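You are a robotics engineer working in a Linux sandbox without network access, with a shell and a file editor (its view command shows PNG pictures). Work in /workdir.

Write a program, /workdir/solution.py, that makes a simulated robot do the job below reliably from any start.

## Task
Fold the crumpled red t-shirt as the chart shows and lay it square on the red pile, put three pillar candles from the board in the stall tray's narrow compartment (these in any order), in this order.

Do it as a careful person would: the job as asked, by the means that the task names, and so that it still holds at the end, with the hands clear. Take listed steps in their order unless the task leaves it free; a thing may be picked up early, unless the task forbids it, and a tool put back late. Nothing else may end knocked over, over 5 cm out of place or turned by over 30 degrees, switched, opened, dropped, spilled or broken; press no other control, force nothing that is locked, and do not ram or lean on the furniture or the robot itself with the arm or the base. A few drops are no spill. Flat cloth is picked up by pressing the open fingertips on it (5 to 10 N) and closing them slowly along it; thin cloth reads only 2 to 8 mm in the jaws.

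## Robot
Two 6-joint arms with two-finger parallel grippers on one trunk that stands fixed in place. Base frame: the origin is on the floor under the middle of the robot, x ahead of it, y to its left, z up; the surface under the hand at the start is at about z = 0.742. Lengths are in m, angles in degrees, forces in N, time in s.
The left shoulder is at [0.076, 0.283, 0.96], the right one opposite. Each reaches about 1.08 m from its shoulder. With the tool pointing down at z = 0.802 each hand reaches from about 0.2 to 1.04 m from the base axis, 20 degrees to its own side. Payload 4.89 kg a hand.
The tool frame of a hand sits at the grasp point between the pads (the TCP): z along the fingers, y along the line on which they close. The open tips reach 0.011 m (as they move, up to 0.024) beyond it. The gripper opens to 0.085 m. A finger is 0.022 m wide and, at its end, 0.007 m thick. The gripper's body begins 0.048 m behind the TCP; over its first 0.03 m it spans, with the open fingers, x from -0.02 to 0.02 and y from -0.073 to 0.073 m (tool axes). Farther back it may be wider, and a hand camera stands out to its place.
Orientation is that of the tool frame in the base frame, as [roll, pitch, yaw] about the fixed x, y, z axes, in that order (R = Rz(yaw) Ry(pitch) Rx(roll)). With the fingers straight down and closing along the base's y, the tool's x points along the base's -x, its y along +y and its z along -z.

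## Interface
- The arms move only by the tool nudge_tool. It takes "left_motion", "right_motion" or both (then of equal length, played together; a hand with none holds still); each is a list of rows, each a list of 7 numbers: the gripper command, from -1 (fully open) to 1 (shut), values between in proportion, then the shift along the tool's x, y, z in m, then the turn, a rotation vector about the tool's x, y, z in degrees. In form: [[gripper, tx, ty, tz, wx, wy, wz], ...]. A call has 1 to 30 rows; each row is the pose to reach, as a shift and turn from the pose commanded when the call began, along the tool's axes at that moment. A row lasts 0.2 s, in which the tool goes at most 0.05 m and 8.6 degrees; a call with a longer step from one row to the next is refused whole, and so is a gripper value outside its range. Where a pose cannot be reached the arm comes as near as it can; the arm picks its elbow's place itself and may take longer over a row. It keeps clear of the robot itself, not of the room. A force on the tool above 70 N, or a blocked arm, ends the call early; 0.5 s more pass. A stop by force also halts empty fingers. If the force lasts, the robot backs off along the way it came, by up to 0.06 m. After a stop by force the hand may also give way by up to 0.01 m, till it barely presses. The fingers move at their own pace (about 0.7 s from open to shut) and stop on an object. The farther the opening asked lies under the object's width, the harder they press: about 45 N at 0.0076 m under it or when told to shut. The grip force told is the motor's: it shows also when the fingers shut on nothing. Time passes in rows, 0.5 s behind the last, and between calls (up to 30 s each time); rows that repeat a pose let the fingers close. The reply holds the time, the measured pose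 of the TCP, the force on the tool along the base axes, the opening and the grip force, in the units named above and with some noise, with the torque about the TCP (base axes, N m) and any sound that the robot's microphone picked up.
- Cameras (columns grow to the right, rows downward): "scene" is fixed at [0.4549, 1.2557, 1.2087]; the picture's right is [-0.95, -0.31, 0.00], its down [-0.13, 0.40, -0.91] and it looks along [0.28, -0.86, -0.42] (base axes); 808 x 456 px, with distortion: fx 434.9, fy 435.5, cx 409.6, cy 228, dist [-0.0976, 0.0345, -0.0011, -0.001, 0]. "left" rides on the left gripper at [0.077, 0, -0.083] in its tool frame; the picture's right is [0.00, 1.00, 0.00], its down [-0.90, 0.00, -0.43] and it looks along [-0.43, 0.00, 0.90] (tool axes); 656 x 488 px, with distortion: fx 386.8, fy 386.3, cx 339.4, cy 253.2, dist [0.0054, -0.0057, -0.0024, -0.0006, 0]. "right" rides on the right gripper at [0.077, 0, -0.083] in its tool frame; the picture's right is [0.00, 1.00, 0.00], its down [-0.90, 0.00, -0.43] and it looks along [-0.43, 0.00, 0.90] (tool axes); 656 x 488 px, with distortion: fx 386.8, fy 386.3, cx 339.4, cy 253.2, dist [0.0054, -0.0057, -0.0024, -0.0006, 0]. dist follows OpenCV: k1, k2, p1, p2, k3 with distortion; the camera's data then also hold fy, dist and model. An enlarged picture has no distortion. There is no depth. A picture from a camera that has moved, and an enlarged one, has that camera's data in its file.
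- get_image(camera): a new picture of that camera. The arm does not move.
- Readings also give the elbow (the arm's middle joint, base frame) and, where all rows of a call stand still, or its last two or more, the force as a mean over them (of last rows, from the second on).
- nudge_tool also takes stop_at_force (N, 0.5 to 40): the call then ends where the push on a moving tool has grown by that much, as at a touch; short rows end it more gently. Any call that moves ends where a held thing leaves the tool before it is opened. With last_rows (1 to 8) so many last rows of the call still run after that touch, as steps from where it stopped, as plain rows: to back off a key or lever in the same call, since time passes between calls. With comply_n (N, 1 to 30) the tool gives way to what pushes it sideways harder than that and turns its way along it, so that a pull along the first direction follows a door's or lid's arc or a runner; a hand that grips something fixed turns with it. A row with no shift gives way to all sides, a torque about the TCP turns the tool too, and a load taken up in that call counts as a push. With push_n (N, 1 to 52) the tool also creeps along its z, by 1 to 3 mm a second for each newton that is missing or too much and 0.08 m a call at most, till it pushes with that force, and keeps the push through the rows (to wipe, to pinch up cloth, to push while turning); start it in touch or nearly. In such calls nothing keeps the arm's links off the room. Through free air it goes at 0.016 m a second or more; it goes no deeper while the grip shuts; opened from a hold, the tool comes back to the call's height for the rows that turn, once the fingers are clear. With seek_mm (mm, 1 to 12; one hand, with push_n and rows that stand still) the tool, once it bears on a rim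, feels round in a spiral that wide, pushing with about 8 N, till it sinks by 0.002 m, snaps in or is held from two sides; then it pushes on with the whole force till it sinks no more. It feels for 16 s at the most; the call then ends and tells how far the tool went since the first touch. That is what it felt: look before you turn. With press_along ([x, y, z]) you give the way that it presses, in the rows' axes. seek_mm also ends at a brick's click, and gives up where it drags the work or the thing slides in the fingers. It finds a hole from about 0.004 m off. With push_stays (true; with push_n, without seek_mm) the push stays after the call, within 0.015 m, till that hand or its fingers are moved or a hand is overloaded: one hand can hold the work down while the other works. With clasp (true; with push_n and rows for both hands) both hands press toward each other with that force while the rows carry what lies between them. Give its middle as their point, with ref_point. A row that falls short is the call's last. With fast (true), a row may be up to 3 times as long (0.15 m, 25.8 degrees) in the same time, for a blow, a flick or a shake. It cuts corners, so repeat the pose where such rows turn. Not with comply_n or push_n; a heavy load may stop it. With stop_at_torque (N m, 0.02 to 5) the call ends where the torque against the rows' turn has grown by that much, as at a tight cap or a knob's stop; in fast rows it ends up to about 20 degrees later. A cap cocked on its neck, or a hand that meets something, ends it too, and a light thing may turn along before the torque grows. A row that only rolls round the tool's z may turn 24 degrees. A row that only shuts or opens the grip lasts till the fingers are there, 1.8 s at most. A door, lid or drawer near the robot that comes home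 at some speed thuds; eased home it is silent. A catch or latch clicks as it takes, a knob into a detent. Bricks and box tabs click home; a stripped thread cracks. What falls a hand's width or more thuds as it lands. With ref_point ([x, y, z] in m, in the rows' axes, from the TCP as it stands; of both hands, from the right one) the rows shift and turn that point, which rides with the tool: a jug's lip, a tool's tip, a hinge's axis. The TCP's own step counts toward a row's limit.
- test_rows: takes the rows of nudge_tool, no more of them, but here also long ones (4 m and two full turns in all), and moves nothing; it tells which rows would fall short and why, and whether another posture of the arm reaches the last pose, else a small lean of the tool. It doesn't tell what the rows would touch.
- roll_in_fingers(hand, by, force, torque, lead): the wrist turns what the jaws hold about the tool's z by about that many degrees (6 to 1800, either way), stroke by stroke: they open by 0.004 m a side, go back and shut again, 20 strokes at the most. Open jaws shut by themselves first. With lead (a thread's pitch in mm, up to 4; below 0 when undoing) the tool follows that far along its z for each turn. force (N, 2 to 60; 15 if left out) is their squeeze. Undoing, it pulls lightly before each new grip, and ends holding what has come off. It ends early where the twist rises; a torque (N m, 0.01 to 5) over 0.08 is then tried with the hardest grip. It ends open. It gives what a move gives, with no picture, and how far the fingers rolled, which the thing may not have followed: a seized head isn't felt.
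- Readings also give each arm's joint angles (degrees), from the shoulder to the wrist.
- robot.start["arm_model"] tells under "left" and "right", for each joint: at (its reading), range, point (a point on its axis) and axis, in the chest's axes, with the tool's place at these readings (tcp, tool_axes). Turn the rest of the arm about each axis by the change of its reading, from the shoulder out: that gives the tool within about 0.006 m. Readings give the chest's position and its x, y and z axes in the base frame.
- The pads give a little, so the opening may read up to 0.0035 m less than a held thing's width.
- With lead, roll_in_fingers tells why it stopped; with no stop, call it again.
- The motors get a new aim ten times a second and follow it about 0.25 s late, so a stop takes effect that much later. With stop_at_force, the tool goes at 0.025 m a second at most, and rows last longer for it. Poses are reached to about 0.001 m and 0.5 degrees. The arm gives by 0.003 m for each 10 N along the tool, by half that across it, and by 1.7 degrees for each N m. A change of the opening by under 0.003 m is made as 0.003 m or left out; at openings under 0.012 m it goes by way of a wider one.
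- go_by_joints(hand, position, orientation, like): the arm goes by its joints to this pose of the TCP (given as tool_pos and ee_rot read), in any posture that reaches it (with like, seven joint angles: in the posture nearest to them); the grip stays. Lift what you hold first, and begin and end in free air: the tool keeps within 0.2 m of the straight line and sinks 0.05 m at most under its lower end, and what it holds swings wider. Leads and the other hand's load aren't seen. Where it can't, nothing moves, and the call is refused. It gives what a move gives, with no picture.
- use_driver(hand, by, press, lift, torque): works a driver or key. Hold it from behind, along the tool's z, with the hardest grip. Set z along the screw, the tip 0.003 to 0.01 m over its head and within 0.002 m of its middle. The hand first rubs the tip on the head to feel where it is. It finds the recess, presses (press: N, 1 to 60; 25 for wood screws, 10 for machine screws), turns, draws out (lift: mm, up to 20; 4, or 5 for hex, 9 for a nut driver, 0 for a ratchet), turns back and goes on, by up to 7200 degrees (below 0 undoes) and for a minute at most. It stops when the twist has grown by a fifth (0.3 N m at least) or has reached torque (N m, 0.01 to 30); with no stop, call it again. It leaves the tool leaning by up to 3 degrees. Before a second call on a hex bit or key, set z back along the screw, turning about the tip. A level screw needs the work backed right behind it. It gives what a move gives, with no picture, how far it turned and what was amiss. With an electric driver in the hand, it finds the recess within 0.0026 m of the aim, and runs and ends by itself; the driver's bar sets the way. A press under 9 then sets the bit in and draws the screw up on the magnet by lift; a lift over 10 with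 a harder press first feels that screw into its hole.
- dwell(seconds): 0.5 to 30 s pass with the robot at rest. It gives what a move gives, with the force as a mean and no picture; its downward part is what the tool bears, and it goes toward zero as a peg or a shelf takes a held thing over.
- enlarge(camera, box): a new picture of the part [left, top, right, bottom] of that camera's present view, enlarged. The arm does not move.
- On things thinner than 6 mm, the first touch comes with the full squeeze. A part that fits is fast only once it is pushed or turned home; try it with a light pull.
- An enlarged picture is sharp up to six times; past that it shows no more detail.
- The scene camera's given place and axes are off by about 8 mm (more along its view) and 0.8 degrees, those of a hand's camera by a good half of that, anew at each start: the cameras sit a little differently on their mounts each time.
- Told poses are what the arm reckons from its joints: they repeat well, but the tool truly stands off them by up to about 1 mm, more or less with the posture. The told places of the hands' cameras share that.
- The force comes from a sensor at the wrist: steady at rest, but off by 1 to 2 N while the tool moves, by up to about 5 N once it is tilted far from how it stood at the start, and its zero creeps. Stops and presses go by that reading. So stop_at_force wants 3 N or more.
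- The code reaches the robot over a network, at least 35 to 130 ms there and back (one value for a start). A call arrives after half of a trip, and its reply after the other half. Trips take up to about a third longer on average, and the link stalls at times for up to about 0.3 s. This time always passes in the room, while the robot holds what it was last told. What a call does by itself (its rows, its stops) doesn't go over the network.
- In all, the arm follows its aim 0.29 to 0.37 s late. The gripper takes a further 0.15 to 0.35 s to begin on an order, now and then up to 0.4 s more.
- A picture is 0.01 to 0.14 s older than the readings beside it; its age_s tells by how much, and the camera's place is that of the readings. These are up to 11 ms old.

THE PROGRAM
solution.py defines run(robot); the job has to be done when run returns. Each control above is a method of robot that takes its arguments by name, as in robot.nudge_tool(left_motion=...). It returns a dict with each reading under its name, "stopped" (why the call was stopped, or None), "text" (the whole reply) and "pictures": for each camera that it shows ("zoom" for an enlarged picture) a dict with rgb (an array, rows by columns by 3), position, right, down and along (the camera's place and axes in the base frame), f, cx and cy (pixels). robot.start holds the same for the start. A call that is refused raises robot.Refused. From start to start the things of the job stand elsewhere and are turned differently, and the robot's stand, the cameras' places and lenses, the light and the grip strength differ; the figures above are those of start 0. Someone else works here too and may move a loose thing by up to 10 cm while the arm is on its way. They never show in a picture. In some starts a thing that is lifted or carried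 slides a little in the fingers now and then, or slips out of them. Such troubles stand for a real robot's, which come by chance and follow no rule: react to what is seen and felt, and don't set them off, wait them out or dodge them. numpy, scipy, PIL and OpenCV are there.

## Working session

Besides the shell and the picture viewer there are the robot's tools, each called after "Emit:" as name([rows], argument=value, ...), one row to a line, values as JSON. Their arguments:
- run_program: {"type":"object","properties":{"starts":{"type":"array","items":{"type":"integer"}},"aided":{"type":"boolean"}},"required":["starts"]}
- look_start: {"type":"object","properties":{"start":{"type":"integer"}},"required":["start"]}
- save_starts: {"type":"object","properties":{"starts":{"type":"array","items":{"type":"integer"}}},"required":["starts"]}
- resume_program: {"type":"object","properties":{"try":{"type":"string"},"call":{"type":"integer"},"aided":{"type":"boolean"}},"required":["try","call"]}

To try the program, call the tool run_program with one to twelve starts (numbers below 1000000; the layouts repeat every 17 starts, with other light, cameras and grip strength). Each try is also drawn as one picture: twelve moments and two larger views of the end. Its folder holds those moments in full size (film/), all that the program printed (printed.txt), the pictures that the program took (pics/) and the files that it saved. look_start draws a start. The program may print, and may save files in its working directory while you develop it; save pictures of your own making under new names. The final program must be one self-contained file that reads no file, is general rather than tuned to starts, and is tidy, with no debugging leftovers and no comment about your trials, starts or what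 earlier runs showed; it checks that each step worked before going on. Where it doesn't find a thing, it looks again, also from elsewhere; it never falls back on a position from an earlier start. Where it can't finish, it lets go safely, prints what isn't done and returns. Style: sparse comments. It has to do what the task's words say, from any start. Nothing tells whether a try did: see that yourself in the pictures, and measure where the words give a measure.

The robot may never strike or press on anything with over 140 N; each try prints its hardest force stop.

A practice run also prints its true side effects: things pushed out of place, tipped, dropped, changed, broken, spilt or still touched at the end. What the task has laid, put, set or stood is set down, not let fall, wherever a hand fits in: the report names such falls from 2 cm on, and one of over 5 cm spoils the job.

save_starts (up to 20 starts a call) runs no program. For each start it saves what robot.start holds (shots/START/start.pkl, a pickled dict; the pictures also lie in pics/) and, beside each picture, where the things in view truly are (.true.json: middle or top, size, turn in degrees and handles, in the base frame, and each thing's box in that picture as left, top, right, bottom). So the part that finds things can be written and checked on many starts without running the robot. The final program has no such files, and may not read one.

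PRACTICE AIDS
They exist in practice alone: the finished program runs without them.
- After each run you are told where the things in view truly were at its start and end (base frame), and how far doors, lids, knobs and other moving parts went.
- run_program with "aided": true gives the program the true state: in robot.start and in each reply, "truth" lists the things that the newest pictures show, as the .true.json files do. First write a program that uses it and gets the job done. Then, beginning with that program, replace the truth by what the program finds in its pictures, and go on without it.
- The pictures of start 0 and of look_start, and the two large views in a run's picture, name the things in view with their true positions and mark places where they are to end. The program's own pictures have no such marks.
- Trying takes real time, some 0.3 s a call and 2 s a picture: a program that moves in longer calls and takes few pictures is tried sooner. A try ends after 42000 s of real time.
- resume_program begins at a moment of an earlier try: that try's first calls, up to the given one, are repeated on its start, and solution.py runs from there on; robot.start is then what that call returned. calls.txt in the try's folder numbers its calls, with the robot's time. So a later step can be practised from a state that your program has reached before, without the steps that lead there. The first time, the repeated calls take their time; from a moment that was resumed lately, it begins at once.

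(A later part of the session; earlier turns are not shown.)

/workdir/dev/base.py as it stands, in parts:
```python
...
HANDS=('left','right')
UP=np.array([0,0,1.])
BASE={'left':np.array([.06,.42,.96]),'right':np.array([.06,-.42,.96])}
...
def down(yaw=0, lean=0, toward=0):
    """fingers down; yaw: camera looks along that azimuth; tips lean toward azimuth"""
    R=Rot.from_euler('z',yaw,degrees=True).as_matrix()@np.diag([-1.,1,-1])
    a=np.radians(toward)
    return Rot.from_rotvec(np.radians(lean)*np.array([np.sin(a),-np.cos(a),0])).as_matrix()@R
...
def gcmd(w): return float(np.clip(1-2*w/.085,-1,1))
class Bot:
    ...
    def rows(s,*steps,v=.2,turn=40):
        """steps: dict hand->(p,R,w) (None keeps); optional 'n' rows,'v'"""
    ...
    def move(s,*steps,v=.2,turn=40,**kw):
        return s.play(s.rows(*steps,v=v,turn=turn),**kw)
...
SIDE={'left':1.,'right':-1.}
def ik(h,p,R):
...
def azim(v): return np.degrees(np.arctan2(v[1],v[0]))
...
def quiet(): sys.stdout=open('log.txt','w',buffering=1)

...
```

View /tmp/a.png

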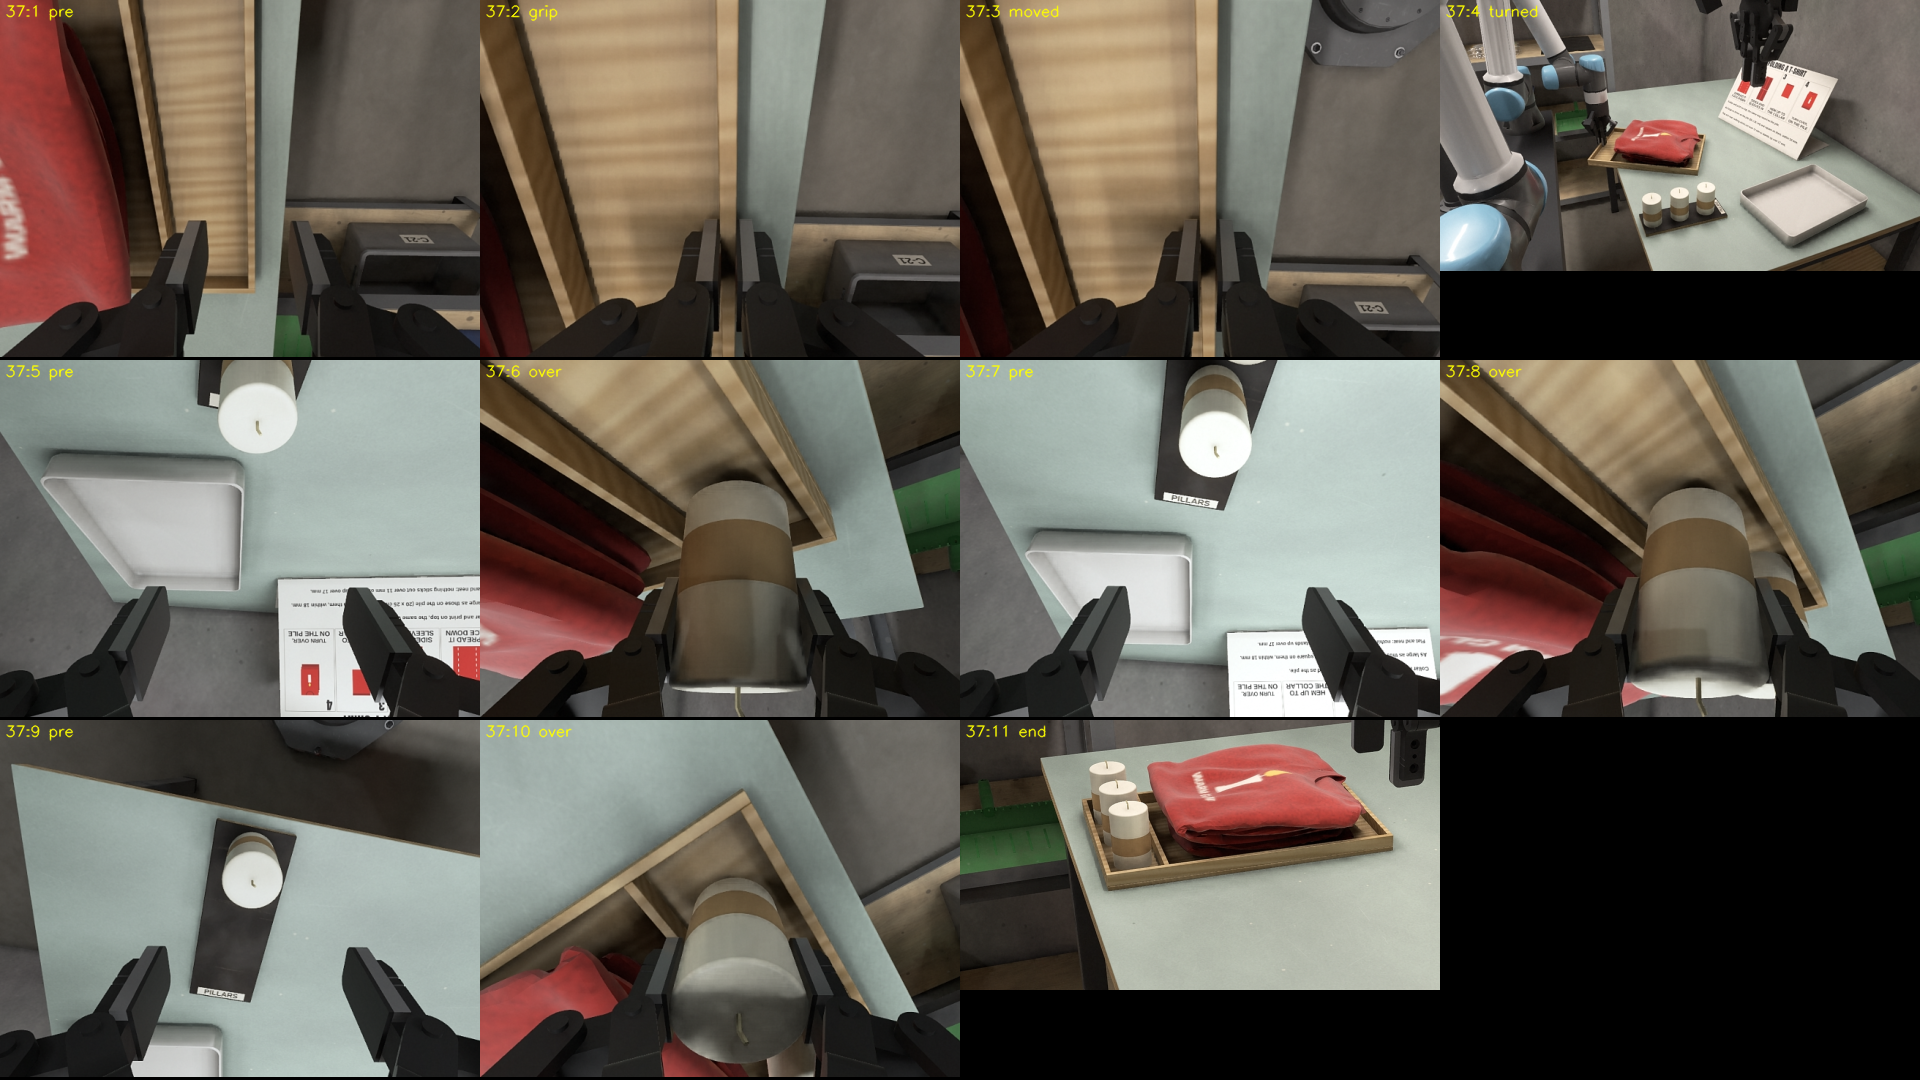

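```bash
cd /workdir && python3 - <<'E'
import pickle
st=pickle.load(open('shots/0/start.pkl','rb'))
print(st.keys())
for h in('left','right'):
    m=st['arm_model'][h]
    print(h,m)
for s in range(17):
    st=pickle.load(open(f'shots/{s}/start.pkl','rb'))
    print(s,st['left_tool_pos'],st['right_tool_pos'],st['left_joint angles'],st.get('chest position'),st['pictures']['scene']['position'])
E
cat > solution.py <<'E'
import sys,os; sys.path.insert(0,'/workdir/dev')
from base import *
def run(robot):
    quiet()
    k=int(os.getcwd().split('start')[-1]); rng=np.random.default_rng(k)
    b=Bot(robot)
    b.move({'left':([.6,.45,1.05],down(0),.03),'right':([.6,-.45,1.05],down(0),.03)})
    def rnd(h,p):
        for i in range(200):
            lean=rng.uniform(0,1)**1.5*70
            tw=azim(p-BASE[h])+rng.normal()*50
            R=down(azim(p-BASE[h])+rng.uniform(-130,130),lean,tw)
            q=ik(h,p,R)
            if q['margin']>.015 and q['sn']>.35 and abs(q['q7'])<165: return R
    D=[]; t0=time.time()
    while time.time()-t0<240:
        one=rng.random()<.35
        if one:
            h=HANDS[rng.integers(2)]; p=np.array([rng.uniform(.22,.55),SIDE[h]*rng.uniform(-.35,.7),rng.uniform(.77,1.35) if rng.random()<.5 else .78])
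            G={h:(p,rnd(h,p))}
        else:
            c=np.array([rng.uniform(.45,.95),rng.uniform(-.3,.5),rng.uniform(.77,1.2)]); a=np.radians(rng.uniform(-120,120)); d=rng.uniform(.06,.21)*np.array([-np.sin(a),np.cos(a),0])
            G={h:(c+SIDE[h]*d,rnd(h,c+SIDE[h]*d)) for h in HANDS}
        if any(g[1] is None for g in G.values()): continue
        tr=b.rows(G,v=20,turn=4000)
        try: r=robot.test_rows(**{h+'_motion':[[gcmd(w),*map(float,b.R[h].T@(p-b.p[h])),*map(float,Rot.from_matrix(b.R[h].T@R).as_rotvec(degrees=True))] for p,R,w in t] for h,t in tr.items()})
        except robot.Refused as e: print('refused',e); continue
        D.append((G,{k:v for k,v in r.items() if k!='pictures'}))
        if len(D)<40: print(D[-1][1])
    pickle.dump((dict(b.p),dict(b.R),D),open('D.pkl','wb')); print(len(D))
E
```

```text
dict_keys(['stopped', 'text', 'time', 'left_tool_pos', 'left_ee_rot', 'left_ft_force', 'left_wrist_torque', 'left_gripper_width', 'left_finger_force', 'left_joint angles', 'left_elbow', 'right_tool_pos', 'right_ee_rot', 'right_ft_force', 'right_wrist_torque', 'right_gripper_width', 'right_finger_force', 'right_joint angles', 'right_elbow', 'chest position', 'chest axes', 'pictures', 'arm_model'])
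left {'at': [-6.58, -7.62, 0.0, 108.27, 100.65, 89.98, -6.54], 'range': [[-170.0, 170.0], [-95.0, 112.0], [0.0, 0.0], [2.0, 164.0], [-66.0, 273.0], [-170.0, 170.0], [-175.0, 175.0]], 'point': [[0.06, 0.42, 0.0], [0.0758, 0.2829, 0.0], [0.0758, 0.2829, 0.0], [0.0049, 0.4066, 0.4213], [0.3876, 0.4508, 0.3488], [0.4021, 0.3246, 0.3488], [0.5014, 0.336, 0.2487]], 'axis': [[0.0, 0.0, -1.0], [-0.1147, 0.9934, 0.0], [0.0, 0.0, 0.0], [-0.1147, 0.9934, 0.0], [0.1147, -0.9934, 0.0], [0.9934, 0.1147, -0.0002], [0.0001, 0.0004, 1.0]], 'slides': [False, False, False, False, False, False, False], 'tcp': [0.5014, 0.336, 0.1067], 'tool_axes': [[-1.0, -0.0007, 0.0001], [-0.0007, 1.0, -0.0004], [-0.0001, -0.0004, -1.0]]}
right {'at': [16.85, 17.19, 0.0, 80.73, 97.88, 90.03, 16.85], 'range': [[-170.0, 170.0], [-95.0, 112.0], [0.0, 0.0], [2.0, 164.0], [-66.0, 273.0], [-170.0, 170.0], [-175.0, 175.0]], 'point': [[0.06, -0.42, 0.0], [0.02, -0.2879, 0.0], [0.02, -0.2879, 0.0], [0.1782, -0.3769, 0.406], [0.5498, -0.2644, 0.352], [0.513, -0.1428, 0.352], [0.6087, -0.1139, 0.2519]], 'axis': [[0.0, 0.0, 1.0], [-0.2898, 0.9571, 0.0], [0.0, 0.0, 0.0], [-0.2898, 0.9571, 0.0], [0.2898, -0.9571, 0.0], [-0.9571, -0.2898, 0.0006], [-0.0005, -0.0006, -1.0]], 'slides': [False, False, False, False, False, False, False], 'tcp': [0.6086, -0.114, 0.1099], 'tool_axes': [[-1.0, 0.0001, 0.0005], [0.0001, 1.0, -0.0006], [-0.0005, -0.0006, -1.0]]}
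0 [0.5013, 0.3363, 1.0665] [0.6086, -0.1139, 1.0699] [-6.6, -7.6, 0.0, 108.3, 100.6, 90.0, -6.5] [0.0002, -0.0001, 0.9599] [0.4549 1.2557 1.2087]
1 [0.646, 0.0282, 1.003] [0.5921, -0.5341, 1.0957] [22.8, 29.5, 0.0, 73.0, 102.4, 90.0, 22.8] [-0.0001, 0.0, 0.96] [0.6264 1.0091 1.1947]
2 [0.4697, -0.0654, 1.0987] [0.5074, -0.5986, 1.0376] [37.7, 17.8, 0.0, 75.7, 93.5, 90.0, 37.7] [-0.0001, 0.0, 0.9599] [0.6641 0.7922 1.1743]
3 [0.5464, 0.124, 1.0697] [0.5078, -0.3459, 1.0604] [17.8, 9.2, 0.0, 90.8, 100.0, 90.0, 17.8] [-0.0, -0.0002, 0.9598] [ 0.0706 -0.6819  1.2139]
4 [0.5492, 0.1091, 1.1087] [0.4994, -0.4034, 1.0912] [19.0, 9.9, 0.0, 84.2, 94.1, 90.0, 19.0] [0.0001, 0.0, 0.96] [-0.0303 -0.6249  1.2891]
5 [0.5351, 0.1643, 1.0958] [0.568, -0.282, 1.0753] [13.9, 4.4, 0.0, 92.4, 97.0, 90.0, 13.7] [-0.0001, 0.0001, 0.96] [0.5946 1.065  1.3264]
6 [0.6573, 0.167, 1.0105] [0.4711, -0.4132, 1.0624] [11.0, 21.6, 0.0, 83.7, 105.3, 90.0, 11.0] [0.0001, -0.0002, 0.9599] [0.9354 1.0098 1.2157]
7 [0.56, 0.0241, 1.0947] [0.4946, -0.4321, 1.1012] [26.2, 18.2, 0.0, 75.8, 94.0, 90.0, 26.2] [0.0, 0.0001, 0.96] [ 0.463  -0.8968  1.1523]
8 [0.5317, 0.4776, 1.0219] [0.5602, 0.0023, 1.0659] [-23.4, -2.4, 0.0, 110.3, 108.0, 90.0, -23.3] [-0.0, -0.0, 0.96] [ 0.2128 -0.4661  1.2137]
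9 [0.5557, -0.0747, 1.056] [0.4045, -0.5211, 1.0317] [33.9, 27.7, 0.0, 68.0, 95.6, 90.0, 33.9] [0.0, -0.0001, 0.96] [ 0.2595 -1.0219  1.069 ]
10 [0.5588, 0.048, 1.088] [0.5611, -0.3937, 1.004] [24.3, 16.0, 0.0, 79.6, 95.6, 90.0, 24.3] [0.0001, 0.0, 0.96] [0.6175 1.0719 1.2394]
11 [0.5571, 0.061, 1.0872] [0.6018, -0.5108, 1.0328] [23.3, 14.9, 0.0, 81.2, 96.0, 90.0, 23.3] [0.0001, -0.0001, 0.9599] [0.0425 0.8401 1.1331]
12 [0.56, 0.0307, 1.0165] [0.4549, -0.459, 1.0169] [25.7, 19.3, 0.0, 85.8, 105.2, 90.0, 25.7] [0.0, 0.0003, 0.96] [0.0424 0.9658 1.1566]
13 [0.5524, 0.0961, 1.0316] [0.5378, -0.3871, 1.0095] [20.2, 12.9, 0.0, 92.0, 104.9, 90.0, 20.2] [0.0001, 0.0002, 0.9597] [ 0.0214 -0.7027  1.2046]
14 [0.5604, 0.0164, 1.089] [0.4487, -0.3933, 1.0875] [26.9, 18.9, 0.0, 75.6, 94.6, 90.0, 26.8] [0.0002, 0.0001, 0.9601] [0.3779 0.8026 1.208 ]
15 [0.5603, -0.0217, 1.0787] [0.4975, -0.5115, 1.1043] [29.9, 22.5, 0.0, 72.1, 94.7, 90.0, 29.9] [0.0, -0.0002, 0.9602] [ 0.4846 -0.9878  1.2988]
16 [0.5581, 0.0555, 1.0537] [0.5851, -0.5423, 1.004] [23.6, 16.0, 0.0, 84.8, 100.8, 89.8, 23.7] [0.0001, 0.0001, 0.9599] [-0.2435 -1.0288  1.4341]
```

Emit:
run_program(starts=[3,20,37,0], aided=true)

```text
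start 3: the program ran to its end; ended at 128 s after 2329 calls; force stops 0; side effects: none; picture: runs/034_start3/film.png
truly, at the start (base frame, m): red t-shirt middle [0.814, -0.25, 0.769], its own corners (two of the hem, then the upper outer ends) [[0.799, -0.33, 0.747], [0.701, -0.188, 0.747], [0.83, -0.183, 0.747], [0.83, -0.269, 0.747]], the middle of its top edge [0.832, -0.18, 0.748], 19% lying open; pillar candle middle [0.458, -0.192, 0.788], turned 88.0 degrees; stall tray's narrow compartment top [0.419, 0.458, 0.748], turned -89.0 degrees; pillar candle middle [0.53, -0.194, 0.788], turned 88.0 degrees; pillar candle middle [0.386, -0.19, 0.788], turned 88.0 degrees; board middle [0.468, -0.192, 0.746], turned 88.0 degrees; plastic tray middle [0.796, -0.266, 0.76], turned -82.0 degrees; folded red t-shirt middle [0.594, 0.46, 0.779], turned -89.0 degrees
truly, at the end (base frame, m): red t-shirt middle [0.814, -0.25, 0.769], its own corners (two of the hem, then the upper outer ends) [[0.799, -0.33, 0.747], [0.701, -0.188, 0.747], [0.83, -0.183, 0.747], [0.83, -0.269, 0.747]], the middle of its top edge [0.832, -0.18, 0.748], 19% lying open; pillar candle middle [0.458, -0.192, 0.788], turned 88.0 degrees; stall tray's narrow compartment top [0.419, 0.458, 0.748], turned -89.0 degrees; pillar candle middle [0.53, -0.194, 0.788], turned 88.0 degrees; pillar candle middle [0.386, -0.19, 0.788], turned 88.0 degrees; folded red t-shirt middle [0.594, 0.46, 0.779], turned -89.0 degrees; folded red t-shirt middle [0.602, 0.463, 0.758], turned -90.0 degrees; stall tray middle [0.563, 0.46, 0.753], turned -89.0 degrees; plastic tray middle [0.796, -0.266, 0.76], turned -82.0 degrees; board middle [0.468, -0.192, 0.746], turned 88.0 degrees

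start 20: the program ran to its end; ended at 170 s after 2118 calls; force stops 0; side effects: none; picture: runs/034_start20/film.png
truly, at the start (base frame, m): red t-shirt middle [0.814, -0.251, 0.758], its own corners (two of the hem, then the upper outer ends) [[0.799, -0.33, 0.737], [0.701, -0.188, 0.737], [0.83, -0.183, 0.737], [0.829, -0.269, 0.737]], the middle of its top edge [0.832, -0.18, 0.737], 19% lying open; pillar candle middle [0.458, -0.192, 0.778], turned 88.0 degrees; stall tray's narrow compartment top [0.419, 0.458, 0.738], turned -89.0 degrees; pillar candle middle [0.529, -0.194, 0.778], turned 88.0 degrees; pillar candle middle [0.386, -0.19, 0.778], turned 88.0 degrees; board middle [0.468, -0.192, 0.736], turned 88.0 degrees; folding chart middle [0.972, 0.158, 0.864], turned -77.0 degrees; plastic tray middle [0.796, -0.266, 0.75], turned -82.0 degrees
truly, at the end (base frame, m): red t-shirt middle [0.814, -0.251, 0.758], its own corners (two of the hem, then the upper outer ends) [[0.799, -0.33, 0.737], [0.701, -0.188, 0.737], [0.83, -0.183, 0.737], [0.829, -0.269, 0.737]], the middle of its top edge [0.832, -0.18, 0.737], 19% lying open; pillar candle middle [0.458, -0.192, 0.778], turned 88.0 degrees; stall tray's narrow compartment top [0.419, 0.458, 0.738], turned -89.0 degrees; pillar candle middle [0.529, -0.194, 0.778], turned 88.0 degrees; pillar candle middle [0.386, -0.19, 0.778], turned 88.0 degrees; folded red t-shirt middle [0.595, 0.459, 0.769], turned -89.0 degrees; folded red t-shirt middle [0.602, 0.463, 0.748], turned -90.0 degrees; stall tray middle [0.563, 0.46, 0.743], turned -89.0 degrees; plastic tray middle [0.796, -0.266, 0.75], turned -82.0 degrees; board middle [0.468, -0.192, 0.736], turned 88.0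 degrees

start 37: the program ran to its end; ended at 153 s after 2234 calls; force stops 0; side effects: none; picture: runs/034_start37/film.png
truly, at the start (base frame, m): red t-shirt middle [0.814, -0.25, 0.771], its own corners (two of the hem, then the upper outer ends) [[0.799, -0.33, 0.75], [0.701, -0.188, 0.75], [0.83, -0.183, 0.749], [0.83, -0.269, 0.749]], the middle of its top edge [0.832, -0.18, 0.75], 19% lying open; pillar candle middle [0.458, -0.192, 0.791], turned 88.0 degrees; stall tray's narrow compartment top [0.419, 0.458, 0.75], turned -89.0 degrees; pillar candle middle [0.53, -0.194, 0.791], turned 88.0 degrees; pillar candle middle [0.386, -0.19, 0.791], turned 88.0 degrees; folding chart middle [0.972, 0.158, 0.877], turned -77.0 degrees; plastic tray middle [0.796, -0.266, 0.762], turned -82.0 degrees; folded red t-shirt middle [0.594, 0.46, 0.781], turned -89.0 degrees; board middle [0.468, -0.192, 0.749], turned 88.0 degrees
truly, at the end (base frame, m): red t-shirt middle [0.814, -0.25, 0.771], its own corners (two of the hem, then the upper outer ends) [[0.799, -0.33, 0.75], [0.701, -0.188, 0.75], [0.83, -0.183, 0.749], [0.83, -0.269, 0.749]], the middle of its top edge [0.832, -0.18, 0.75], 19% lying open; pillar candle middle [0.458, -0.192, 0.791], turned 88.0 degrees; stall tray's narrow compartment top [0.419, 0.458, 0.75], turned -89.0 degrees; pillar candle middle [0.53, -0.194, 0.791], turned 88.0 degrees; pillar candle middle [0.386, -0.19, 0.791], turned 88.0 degrees; folded red t-shirt middle [0.594, 0.46, 0.781], turned -89.0 degrees; folded red t-shirt middle [0.602, 0.463, 0.761], turned -90.0 degrees; stall tray middle [0.563, 0.46, 0.755], turned -89.0 degrees; plastic tray middle [0.796, -0.266, 0.762],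 turned -82.0 degrees; board middle [0.468, -0.192, 0.749], turned 88.0 degrees

start 0: the program ran to its end; ended at 183 s after 2060 calls; force stops 0; side effects: none; picture: runs/034_start0/film.png
truly, at the start (base frame, m): red t-shirt middle [0.846, -0.015, 0.769], its own corners (two of the hem, then the upper outer ends) [[0.81, -0.088, 0.747], [0.754, 0.076, 0.748], [0.88, 0.046, 0.747], [0.856, -0.037, 0.747]], the middle of its top edge [0.882, 0.048, 0.748], 19% lying open; pillar candle middle [0.541, 0.056, 0.789], turned -43.0 degrees; stall tray's narrow compartment top [0.689, 0.737, 0.748], turned -102.0 degrees; pillar candle middle [0.59, 0.109, 0.789], turned -43.0 degrees; pillar candle middle [0.639, 0.161, 0.789], turned -43.0 degrees; board middle [0.583, 0.101, 0.747], turned -43.0 degrees; plastic tray middle [0.825, -0.025, 0.76], turned -98.0 degrees
truly, at the end (base frame, m): red t-shirt middle [0.846, -0.015, 0.769], its own corners (two of the hem, then the upper outer ends) [[0.81, -0.088, 0.747], [0.754, 0.076, 0.748], [0.88, 0.046, 0.747], [0.856, -0.037, 0.747]], the middle of its top edge [0.882, 0.048, 0.748], 19% lying open; pillar candle middle [0.541, 0.056, 0.789], turned -43.0 degrees; stall tray's narrow compartment top [0.689, 0.737, 0.748], turned -102.0 degrees; pillar candle middle [0.59, 0.109, 0.789], turned -43.0 degrees; pillar candle middle [0.639, 0.161, 0.789], turned -43.0 degrees; tealight leaflet middle [0.997, -0.553, 1.255], turned -104.0 degrees
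```

```bash
cd /workdir && cut -c1-700 runs/034_start3/log.txt | grep -v "every row" | head -14; tail -qn1 runs/034*/log.txt
```

```text
[move] t=2.7 real=1 stop=None l: p=[0.5998, 0.45, 1.0501] F=[0.2, 0.1, -0.1] w=0.03 g=0.0 r: p=[0.6003, -0.45, 1.0495] F=[-1.2, 0.0, -0.1] w=0.0304 g=0.0 []
{'stopped': None, 'text': 'left hand would fall short: row 1 (row 1: the arm would meet the other arm; short by 0.059 m and 2.0 degrees; another posture of the arm reaches the last pose)\nright hand would fall short: row 1 (row 1: the arm would meet the other arm; short by 0.035 m and 6.0 degrees; another posture of the arm reaches the last pose)', 'left hand would fall short': 'row 1 (row 1: the arm would meet the other arm; short by 0.059 m and 2.0 degrees; another posture of the arm reaches the last pose)', 'right hand would fall short': 'row 1 (row 1: the arm would meet the other arm; short by 0.035 m and 6.0 degrees; another posture of the arm reaches the last pose)', 'truth': [{'name':
{'stopped': None, 'text': 'left hand would fall short: row 1 (row 1: the arm would meet the other arm; short by 0.126 m and 7.0 degrees; another posture of the arm reaches the last pose)\nright hand would fall short: row 1 (row 1: the arm would meet the other arm; short by 0.046 m and 19.0 degrees; another posture of the arm reaches the last pose)', 'left hand would fall short': 'row 1 (row 1: the arm would meet the other arm; short by 0.126 m and 7.0 degrees; another posture of the arm reaches the last pose)', 'right hand would fall short': 'row 1 (row 1: the arm would meet the other arm; short by 0.046 m and 19.0 degrees; another posture of the arm reaches the last pose)', 'truth': [{'name
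{'stopped': None, 'text': 'left hand would fall short: row 1 (row 1: the arm would meet the other arm; short by 0.009 m and 2.0 degrees; another posture of the arm reaches the last pose)', 'left hand would fall short': 'row 1 (row 1: the arm would meet the other arm; short by 0.009 m and 2.0 degrees; another posture of the arm reaches the last pose)', 'truth': [{'name': 'red t-shirt', 'centre': [0.814, -0.25, 0.769], 'corners': [[0.69, -0.187, 0.749], [0.699, -0.323, 0.759], [0.838, -0.353, 0.747], [0.891, -0.174, 0.759]], 'top_z': 0.804, 'own_corners': [[0.799, -0.33, 0.747], [0.701, -0.188, 0.747], [0.83, -0.183, 0.747], [0.83, -0.269, 0.747]], 'lies_open': 0.19, 'neck': [0.832, -0.18, 0.7
{'stopped': None, 'text': 'left hand would fall short: row 1 (row 1: the arm would meet the other arm; short by 0.25 m and 51.0 degrees; no clear posture reaches the last pose from here)', 'left hand would fall short': 'row 1 (row 1: the arm would meet the other arm; short by 0.25 m and 51.0 degrees; no clear posture reaches the last pose from here)', 'truth': [{'name': 'red t-shirt', 'centre': [0.814, -0.25, 0.769], 'corners': [[0.69, -0.187, 0.749], [0.699, -0.323, 0.759], [0.838, -0.353, 0.747], [0.891, -0.174, 0.759]], 'top_z': 0.804, 'own_corners': [[0.799, -0.33, 0.747], [0.701, -0.188, 0.747], [0.83, -0.183, 0.747], [0.83, -0.269, 0.747]], 'lies_open': 0.19, 'neck': [0.832, -0.18, 0.7
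{'stopped': None, 'text': 'left hand would fall short: row 1 (row 1: the arm would meet the other arm; short by 0.073 m and 6.0 degrees; another posture of the arm reaches the last pose)\nright hand would fall short: row 1 (row 1: the arm would meet the other arm; short by 0.035 m and 11.0 degrees; another posture of the arm reaches the last pose)', 'left hand would fall short': 'row 1 (row 1: the arm would meet the other arm; short by 0.073 m and 6.0 degrees; another posture of the arm reaches the last pose)', 'right hand would fall short': 'row 1 (row 1: the arm would meet the other arm; short by 0.035 m and 11.0 degrees; another posture of the arm reaches the last pose)', 'truth': [{'name
{'stopped': None, 'text': 'left hand would fall short: row 1 (row 1: the arm would meet the other arm; short by 0.03 m and 6.0 degrees; another posture of the arm reaches the last pose)\nright hand would fall short: row 1 (row 1: the arm would meet the other arm; short by 0.033 m and 5.0 degrees; another posture of the arm reaches the last pose)', 'left hand would fall short': 'row 1 (row 1: the arm would meet the other arm; short by 0.03 m and 6.0 degrees; another posture of the arm reaches the last pose)', 'right hand would fall short': 'row 1 (row 1: the arm would meet the other arm; short by 0.033 m and 5.0 degrees; another posture of the arm reaches the last pose)', 'truth': [{'name': '
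{'stopped': None, 'text': 'left hand would fall short: row 1 (row 1: the arm would meet the other arm; short by 0.01 m and 3.0 degrees; another posture of the arm reaches the last pose)\nright hand would fall short: row 1 (row 1: the arm would meet the other arm; short by 0.022 m and 4.0 degrees; another posture of the arm reaches the last pose)', 'left hand would fall short': 'row 1 (row 1: the arm would meet the other arm; short by 0.01 m and 3.0 degrees; another posture of the arm reaches the last pose)', 'right hand would fall short': 'row 1 (row 1: the arm would meet the other arm; short by 0.022 m and 4.0 degrees; another posture of the arm reaches the last pose)', 'truth': [{'name': '
{'stopped': None, 'text': "left hand would fall short: row 1 (row 1: the arm would meet the robot's body; short by 0.172 m and 59.0 degrees; no clear posture reaches the last pose from here; it does with the tool turned by [-12.0, -2.0, -8.0] degrees about the base axes)", 'left hand would fall short': "row 1 (row 1: the arm would meet the robot's body; short by 0.172 m and 59.0 degrees; no clear posture reaches the last pose from here; it does with the tool turned by [-12.0, -2.0, -8.0] degrees about the base axes)", 'truth': [{'name': 'red t-shirt', 'centre': [0.814, -0.25, 0.769], 'corners': [[0.69, -0.187, 0.749], [0.699, -0.323, 0.759], [0.838, -0.353, 0.747], [0.891, -0.174, 0.759]], '
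2328
2059
2117
2328
2233
```

```bash
cd /workdir && cat > dev/fitarm.py <<'E'
import sys,glob,pickle,re,collections; sys.path.insert(0,'/workdir/dev')
from base import *
S=[]
for f in glob.glob('runs/034*/D.pkl'):
    p0,R0,D=pickle.load(open(f,'rb'))
    for G,r in D: S.append((p0,R0,G,r['text']))
C=collections.Counter(tuple(sorted(set(re.findall(r'row 1: ([^;]*);',s[3])))) for s in S); print(C)
F=np.array([.3,.45,.6,.7,.8,.87,.94,1])
P={h:np.zeros((len(S),len(F),3)) for h in HANDS}; RR={h:np.zeros((len(S),len(F),3,3)) for h in HANDS}
for i,(p0,R0,G,t) in enumerate(S):
    for h in HANDS:
        p,R=G.get(h,(p0[h],R0[h])); rv=Rot.from_matrix(R0[h].T@R).as_rotvec()
        P[h][i]=p0[h]+F[:,None]*(p-p0[h]); RR[h][i]=R0[h]@Rot.from_rotvec(F[:,None]*rv).as_matrix()
pickle.dump((P,RR,[s[3] for s in S]),open('/tmp/arm.pkl','wb'))
E
python3 dev/fitarm.py; cat > dev/fitarm2.py <<'E'
import sys,glob,pickle,re,collections; sys.path.insert(0,'/workdir/dev')
from base import *
P,RR,T=pickle.load(open('/tmp/arm.pkl','rb'))
def balls(h,p,R):
    s=SIDE[h]; z=R[...,2]; W=p-.242*z-BASE[h]
    rho=np.hypot(W[...,0],W[...,1]); az=np.arctan2(W[...,1],W[...,0])+s*np.arcsin(np.clip(.134/rho,-1,1))
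    n=np.stack([-np.sin(az),np.cos(az),0*az],-1); e=np.stack([np.cos(az),np.sin(az),0*az],-1)
    u=np.cross(z,n); u/=np.linalg.norm(u,axis=-1,keepdims=True); w2=W-.1*u
    r=(w2*e).sum(-1); hh=w2[...,2]; d=np.clip(np.hypot(r,hh),.05,.8169)
    el=np.arctan2(hh,r)+np.arccos((.425**2+d*d-.392**2)/(2*.425*d))
    E=.425*(np.cos(el)[...,None]*e+np.sin(el)[...,None]*UP)+BASE[h]; w2=w2+BASE[h]; W=W+BASE[h]; i=-s*n; w1=w2-.127*i; E1=E+.007*i
    x,y=R[...,0],R[...,1]
    L=[('tip',p+.005*z),('body',p-.055*z),('knuckle',p-.055*z+.035*y),('knuckle',p-.055*z-.035*y),('cam',p+.08*x-.09*z),('flange',p-.12*z),('w3',p-.18*z),('W',W),('Wb',W-.03*z),('w2',w2),('w2b',w2-.03*u),('w12',(w1+w2)/2),('w1',w1),('w1b',w1-.03*i)]
    L+=[('fore',w1+f*(E1-w1)) for f in(.2,.4,.6,.8)]+[('elbow',E1),('elbow2',E+.138*i)]+[('upper',BASE[h]+.138*i+f*(E-BASE[h])) for f in(.8,.6,.4,.2)]+[('sh',BASE[h]+.138*i)]
    return [l[0] for l in L],np.stack([l[1] for l in L],-2)
N,A=balls('left',P['left'],RR['left']); N,B=balls('right',P['right'],RR['right'])
A=A.astype('f4');B=B.astype('f4')
D=np.concatenate([np.linalg.norm(A[i:i+500,:,:,None]-B[i:i+500,:,None],axis=-1).min(1) for i in range(0,len(A),500)])
oth=np.array(['other arm' in t for t in T]); okk=np.array(['short' not in t for t in T]); body=np.array(['body' in t for t in T])
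print(oth.sum(),okk.sum(),body.sum())
U=sorted(set(N),key=N.index); ix=np.array([U.index(n) for n in N]); r=np.full(len(U),.04); r[0]=.02
sel=oth|okk; Ds=D[sel]; y=oth[sel]
def cl(r): q=r[ix].astype('f4'); return (Ds-q[:,None]-q).min((1,2))
def loss(r,s): c=cl(r); return np.mean(1/(1+np.exp(np.clip(np.where(y,-c,c)/s,-30,30))))
for st,s in((.008,.01),(.004,.005),(.004,.003),(.002,.003),(.002,.002)):
    best=loss(r,s)
    for rep in range(2):
      for k in range(len(r)):
        for sg in(1,-1):
            while True:
                q=r.copy(); q[k]+=sg*st; l=loss(q,s)
                if l<best-1e-6: r,best=q,l
                else: break
    c=cl(r); print(best,np.mean((c<0)!=y))
print(dict(zip(U,r.round(3).tolist())))
for m in(-.02,-.01,0,.005,.01,.015,.02,.03): print(m,'missed',((c>m)&y).sum(),'lost',((c<m)&~y).sum())
pickle.dump((N,A,B,r[ix],T),open('/tmp/arm2.pkl','wb'))
E
python3 dev/fitarm2.py
```

```text
Counter({(): 7251, ('the arm would meet the other arm',): 718, ("the arm would meet the robot's body",): 659, ('joint 6 at its end (1 is at the shoulder)',): 92, ("the arm can't take that pose from this posture",): 9, ('joint 4 at its end (1 is at the shoulder)',): 4, ('joint 6 at its end (1 is at the shoulder)', 'the arm would meet the other arm'): 2, ('joint 6 at its end (1 is at the shoulder)', "the arm would meet the robot's body"): 1, ('the arm would meet the other arm', "the arm would meet the robot's body"): 1})
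721 7251 661
0.030428786 0.019443050677370798
0.022177456 0.017812343201204214
0.01964403 0.01806322127446061
0.019599669 0.017561465127947817
0.018590791 0.01743602609131962
{'tip': 0.026, 'body': 0.048, 'knuckle': -0.008, 'cam': -0.012, 'flange': 0.04, 'w3': 0.04, 'W': 0.044, 'Wb': 0.04, 'w2': 0.042, 'w2b': 0.038, 'w12': 0.084, 'w1': 0.04, 'w1b': 0.068, 'fore': 0.052, 'elbow': 0.04, 'elbow2': 0.084, 'upper': 0.052, 'sh': 0.09}
-0.02 missed 259 lost 34
-0.01 missed 150 lost 42
0 missed 77 lost 62
0.005 missed 52 lost 105
0.01 missed 32 lost 154
0.015 missed 22 lost 218
0.02 missed 17 lost 298
0.03 missed 5 lost 464
```

```bash
cd /workdir && cat > dev/fitarm3.py <<'E'
import sys,glob,pickle,re,collections; sys.path.insert(0,'/workdir/dev')
from base import *
N,A,B,r,T=pickle.load(open('/tmp/arm2.pkl','rb')); P,RR,_=pickle.load(open('/tmp/arm.pkl','rb'))
X=[];y=[];Q=[];J=[]
for h,M in(('left',A),('right',B)):
    q=ik(h,P[h],RR[h])
    for i,t in enumerate(T):
        l=[x for x in t.split('\n') if x.startswith(h)]
        if 'other arm' in t: continue
        if np.allclose(P[h][i,0],P[h][i,-1]): continue
        if l and 'body' not in l[0]: J.append((l[0][40:100],q['q7'][i].round(),q['sn'][i].min().round(2),q['margin'][i].min().round(3))); continue
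        X.append(M[i]*[1,SIDE[h],1]); y.append(bool(l))
X=np.array(X,'f4'); y=np.array(y); print(len(y),y.sum())
for j in J[:12]: print(j)
feats={}
for i in range(len(N)):
    feats['x',i,N[i]]=X[:,:,i,0].min(1)
    for zz in (.8,.9,1.):
      for xx in(.1,.2):
        feats['box',xx,zz,i,N[i]]=np.hypot(np.maximum(X[:,:,i,0]-xx,0),np.maximum(X[:,:,i,2]-zz,0)).min(1)
    feats['base',i,N[i]]=np.linalg.norm(X[:,:,i]-[.06,.42,.96],axis=-1).min(1)
    for j in range(i): feats[i,N[i],j,N[j]]=np.linalg.norm(X[:,:,i]-X[:,:,j],axis=-1).min(1)
rem=np.ones(len(y),bool)
for it in range(7):
    best=[]
    for k,f in feats.items():
        o=np.argsort(f[rem]); g=np.cumsum(np.where(y[rem][o],1,-1)); j=g.argmax(); best.append((g[j],str(k),k,f[rem][o][j],j+1))
    best.sort(key=lambda b:-b[0]); print([(b[0],b[1],round(float(b[3]),3),b[4]) for b in best[:3]]); rem&=feats[best[0][2]]>best[0][3]; print('left',y[rem].sum())
E
python3 dev/fitarm3.py
```

```text
12571 660
(': joint 6 at its end (1 is at the shoulder); short by 0.062 ', array([ -41.,  -72., -105., -129., -154., -173.,  168.,  152.]), np.float64(1.0), np.float64(0.411))
(": the arm can't take that pose from this posture; short by 0", array([13., 12., 15., 21., 38., 72., 81., 85.]), np.float64(0.83), np.float64(0.214))
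(': joint 6 at its end (1 is at the shoulder); short by 0.119 ', array([ -38.,  -67., -103., -133., -165.,  173.,  155.,  140.]), np.float64(0.76), np.float64(0.335))
(': joint 6 at its end (1 is at the shoulder); short by 0.13 m', array([ -45.,  -79., -117., -145., -174.,  166.,  146.,  130.]), np.float64(0.96), np.float64(0.392))
(': joint 6 at its end (1 is at the shoulder); short by 0.141 ', array([ -52.,  -89., -126., -151., -175.,  169.,  153.,  139.]), np.float64(0.99), np.float64(0.161))
(': joint 6 at its end (1 is at the shoulder); short by 0.162 ', array([ -56.,  -90., -125., -150., -176.,  165.,  146.,  131.]), np.float64(0.88), np.float64(0.223))
(': joint 6 at its end (1 is at the shoulder); short by 0.146 ', array([ -52.,  -86., -121., -146., -172.,  170.,  152.,  137.]), np.float64(0.92), np.float64(0.043))
(": the arm can't take that pose from this posture; short by 0", array([ -2., -13., -24., -31., -34., -28.,   5., -19.]), np.float64(0.37), np.float64(0.409))
(': joint 6 at its end (1 is at the shoulder); short by 0.071 ', array([ -38.,  -64.,  -93., -118., -147., -170.,  167.,  148.]), np.float64(0.75), np.float64(0.259))
(': joint 6 at its end (1 is at the shoulder); short by 0.192 ', array([ -56.,  -96., -134., -158.,  178.,  162.,  147.,  134.]), np.float64(1.0), np.float64(0.17))
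(': joint 6 at its end (1 is at the shoulder); short by 0.139 ', array([ -44.,  -81., -121., -149., -176.,  165.,  148.,  133.]), np.float64(0.95), np.float64(0.414))
(": the arm can't take that pose from this posture; short by 0", array([ -7., -18., -28., -33., -34., -30., -13.,  -1.]), np.float64(0.7), np.float64(0.343))
[(np.int64(530), "('base', 7, 'W')", 0.278, np.int64(608)), (np.int64(524), "(24, 'sh', 7, 'W')", 0.242, np.int64(598)), (np.int64(523), "(23, 'upper', 6, 'w3')", 0.25, np.int64(623))]
left 91
[(np.int64(31), "('box', 0.2, 0.8, 11, 'w12')", 0.059, np.int64(41)), (np.int64(29), "('box', 0.1, 1.0, 17, 'fore')", 0.2, np.int64(67)), (np.int64(25), "('box', 0.1, 0.8, 9, 'w2')", 0.092, np.int64(31))]
left 55
[(np.int64(22), "('box', 0.1, 1.0, 18, 'elbow')", 0.159, np.int64(28)), (np.int64(20), "(14, 'fore', 9, 'w2')", 0.149, np.int64(20)), (np.int64(20), "(14, 'fore', 11, 'w12')", 0.1, np.int64(20))]
left 30
[(np.int64(6), "(14, 'fore', 9, 'w2')", 0.148, np.int64(6)), (np.int64(6), "(14, 'fore', 11, 'w12')", 0.1, np.int64(6)), (np.int64(6), "(15, 'fore', 9, 'w2')", 0.199, np.int64(6))]
left 24
[(np.int64(5), "('base', 0, 'tip')", 0.227, np.int64(5)), (np.int64(5), "(24, 'sh', 0, 'tip')", 0.156, np.int64(5)), (np.int64(4), "(23, 'upper', 3, 'knuckle')", 0.188, np.int64(6))]
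left 19
[(np.int64(3), "('box', 0.1, 0.8, 1, 'body')", 0.108, np.int64(3)), (np.int64(3), "('box', 0.2, 0.8, 1, 'body')", 0.021, np.int64(3)), (np.int64(3), "('box', 0.1, 0.8, 5, 'flange')", 0.106, np.int64(5))]
left 16
[(np.int64(3), "('base', 9, 'w2')", 0.199, np.int64(3)), (np.int64(3), "('base', 10, 'w2b')", 0.178, np.int64(3)), (np.int64(3), "('base', 11, 'w12')", 0.163, np.int64(3))]
left 13
```

```bash
mkdir -p /workdir/src && cd /workdir && cat > src/10_geometry.py <<'E'
"""Fold the red t-shirt, lay it on the pile, then stand three candles in the stall tray.

The chart's folds are made with the shirt face up: sides, sleeves and hem are tucked
under, so the packet has collar and print on top without being turned over.
"""
import itertools
from collections import namedtuple

import cv2
import numpy as np
from scipy import ndimage, optimize
from scipy.spatial.transform import Rotation

LEFT, RIGHT = HANDS = ('left', 'right')
OTHER = {LEFT: RIGHT, RIGHT: LEFT}
SIDE = {LEFT: 1.0, RIGHT: -1.0}
ARM_BASE = {hand: np.array([0.06, 0.42 * SIDE[hand], 0.96]) for hand in HANDS}
UP = np.array([0.0, 0.0, 1.0])
TIP = 0.024  # shut fingertips beyond the TCP
FULL_OPEN = 0.085

Pose = namedtuple('Pose', 'tip R')


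class Setback(Exception):
    """A step did not work."""


# ---------------------------------------------------------------- geometry

def length(v):
    return np.linalg.norm(v, axis=-1)


def unit(v):
    v = np.asarray(v, float)
    return v / (length(v)[..., None] + 1e-12)


def dot(a, b):
    return (a * b).sum(-1)


def toward(degrees):
    return np.stack([np.cos(np.radians(degrees)), np.sin(np.radians(degrees))], -1)


def bearing(v):
    return np.degrees(np.arctan2(v[..., 1], v[..., 0]))


def wrap(degrees, period=360):
    return (degrees + period / 2) % period - period / 2


def at_height(xy, z):
    xy = np.asarray(xy, float)[..., :2]
    return np.concatenate([xy, np.zeros_like(xy[..., :1]) + np.asarray(z)[..., None]], -1)


def turned(rotvec):
    rotvec = np.asarray(rotvec, float)
    matrices = Rotation.from_rotvec(rotvec.reshape(-1, 3), degrees=True).as_matrix()
    return matrices.reshape(rotvec.shape + (3,))


def turn_between(R0, R1):
    return Rotation.from_matrix(R0.T @ R1).as_rotvec(degrees=True)


def tool(yaw, ahead=0.0, aside=0.0):
    """Fingers down, closing across `yaw`, their tips leaning ahead along it and to its left."""
    yaw, ahead, aside = np.broadcast_arrays(yaw, ahead, aside)
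    lean = turned(np.stack([aside, -ahead, 0 * yaw], -1))
    return turned(yaw[..., None] * UP) @ lean @ np.diag([-1.0, 1.0, -1.0])


class Place(namedtuple('Place', 'xy heading')):
    """A frame on the table; its own coordinates are (ahead, left)."""

    def point(self, ahead, left=0.0):
        return (self.xy + np.asarray(ahead)[..., None] * toward(self.heading)
                + np.asarray(left)[..., None] * toward(self.heading + 90))

    def local(self, xy):
        offset = np.asarray(xy)[..., :2] - self.xy
        return dot(offset, toward(self.heading)), dot(offset, toward(self.heading + 90))

    def shifted(self, ahead, left=0.0, turn=0.0):
        return Place(self.point(ahead, left), self.heading + turn)


# ---------------------------------------------------------------- arm model

BALL_RADII = np.array([0.02, 0.045, 0.025, 0.025, 0.028, 0.04, 0.042, 0.048,
                       0.045, 0.08, 0.066, 0.054, 0.054, 0.054, 0.054, 0.08])


def posture(hand, pose):
    """Azimuth, reach and height of the wrist, then its pitch, bend and roll."""
    x, y, z = np.moveaxis(pose.R, -1, 0)
    wrist = pose.tip - 0.266 * z - ARM_BASE[hand]
    offset = np.arcsin(0.134 / np.maximum(length(wrist[..., :2]), 0.134))
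    azimuth = bearing(wrist) + SIDE[hand] * np.degrees(offset)
    out, across = at_height(toward(azimuth), 0), at_height(toward(azimuth + 90), 0)
    link = unit(np.cross(z, across))
    wrist = wrist - 0.1 * link
    angles = np.degrees([np.arctan2(link[..., 2], dot(link, out)),
                         np.arcsin(np.clip(dot(z, across), -1, 1)),
                         np.arctan2(dot(link, y), -dot(link, x))])
    return np.stack([azimuth, dot(wrist, out), wrist[..., 2], *angles], -1)


def pose_of(hand, q):
    out, across = at_height(toward(q[0]), 0), at_height(toward(q[0] + 90), 0)
    (cp, sp), (cb, sb), (cr, sr) = toward(q[3:])
    link = cp * out + sp * UP
    z = cb * np.cross(across, link) + sb * across
    x = -cr * link - sr * np.cross(z, link)
    wrist = ARM_BASE[hand] + q[1] * out + q[2] * UP - 0.134 * SIDE[hand] * across
    return Pose(wrist + 0.1 * link + 0.266 * z, np.stack([x, np.cross(z, x), z], 1))


def arm_shape(hand, pose):
    """Balls that cover hand and forearm, and how far the arm is from its own limits."""
    azimuth, reach, height, pitch, bend, roll = np.moveaxis(posture(hand, pose), -1, 0)
    x, y, z = np.moveaxis(pose.R, -1, 0)
    base, tip = ARM_BASE[hand], pose.tip + 0 * z
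    inward = at_height(toward(azimuth - 90 * SIDE[hand]), 0)
    span = np.hypot(reach, height)
    bent = np.clip(span, 0.05, 0.8169)
    rise = np.arctan2(height, reach) + np.arccos((0.027 + bent ** 2) / (0.85 * bent) - 1e-4)
    elbow = base + 0.425 * at_height(np.cos(rise)[..., None] * toward(azimuth), np.sin(rise))
    wrist = base + at_height(reach[..., None] * toward(azimuth), height)
    body = tip - 0.079 * z
    balls = np.stack([tip - 0.022 * z, body, body + 0.04 * y, body - 0.04 * y,
                      tip - 0.114 * z + 0.082 * x, tip - 0.144 * z, tip - 0.204 * z, tip - 0.28 * z,
                      wrist + 0.134 * inward, wrist + 0.07 * inward, wrist - 0.02 * inward,
                      *[wrist + f * (elbow - wrist) for f in (0.2, 0.4, 0.6, 0.8)],
                      elbow + 0.12 * inward], -2)
    off_stand = length(np.maximum(balls[..., :11, ::2] - (0.2, 0.8), 0)).min(-1) - 0.06
    margin = np.minimum.reduce([0.809 - span, span - 0.21, reach - 0.08, off_stand,
                                length(tip - 0.266 * z - base) - 0.3,
                                (165 - abs(roll)) / 500, (65 - abs(bend)) / 500,
                                (85 - abs(pitch - 40)) / 500])
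    return balls, margin


def arms_gap(balls, others):
    apart = length(balls[..., :, None, :] - others[..., None, :, :])
    return (apart - BALL_RADII[:, None] - BALL_RADII).min((-1, -2))
E
python3 - <<'E'
exec(open('/workdir/src/10_geometry.py').read())
import pickle
rng=np.random.default_rng(0)
for i in range(3):
    p=Pose(np.array([.6,.1,.9]),tool(*rng.uniform(-50,50,3)))
    for h in HANDS:
        q=posture(h,p); p2=pose_of(h,q); print(abs(p2.tip-p.tip).max(),abs(p2.R-p.R).max(),q.round(2))
P,RR,T=pickle.load(open('/tmp/arm.pkl','rb'))
S={h:arm_shape(h,Pose(P[h]+TIP*RR[h][...,2],RR[h])) for h in HANDS}
g=np.concatenate([arms_gap(S['left'][0][i:i+500],S['right'][0][i:i+500]).min(1) for i in range(0,len(T),500)])
m=np.minimum(S['left'][1].min(1),S['right'][1].min(1))
bad=np.array(['short' in t for t in T])
import re,collections
for gm in(0,.005,.01,.02):
    ok=(m>0)&(g>gm); print(gm,(ok&bad).sum(),(~ok&~bad).sum(),collections.Counter(re.findall(r'row 1: ([^;]*);',T[i])[0] for i in np.where(ok&bad)[0]))
E
```

```text
1.4577228313328305e-13 2.220446049250313e-16 [  1.61   0.49   0.14 -17.44 -49.11  -4.06]
7.993605777301127e-14 2.220446049250313e-16 [ 42.65   0.85   0.18 -45.89 -26.19  40.2 ]
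8.071321389024888e-14 1.1102230246251565e-16 [-2.892e+01  3.800e-01  3.000e-02  4.672e+01  2.562e+01  3.065e+01]
8.071321389024888e-14 1.1102230246251565e-16 [ 4.381e+01  5.200e-01  3.000e-02  4.451e+01 -2.990e+01  7.969e+01]
9.048317650695026e-14 1.1102230246251565e-16 [-25.44   0.46   0.16  16.45  16.82 -33.65]
7.527312106958561e-14 1.1102230246251565e-16 [35.63  0.55  0.15 22.72 -5.58 23.84]
0 92 921 Counter({'the arm would meet the other arm': 91, "the arm would meet the robot's body": 1})
0.005 61 969 Counter({'the arm would meet the other arm': 60, "the arm would meet the robot's body": 1})
0.01 44 1016 Counter({'the arm would meet the other arm': 43, "the arm would meet the robot's body": 1})
0.02 27 1179 Counter({'the arm would meet the other arm': 26, "the arm would meet the robot's body": 1})
```

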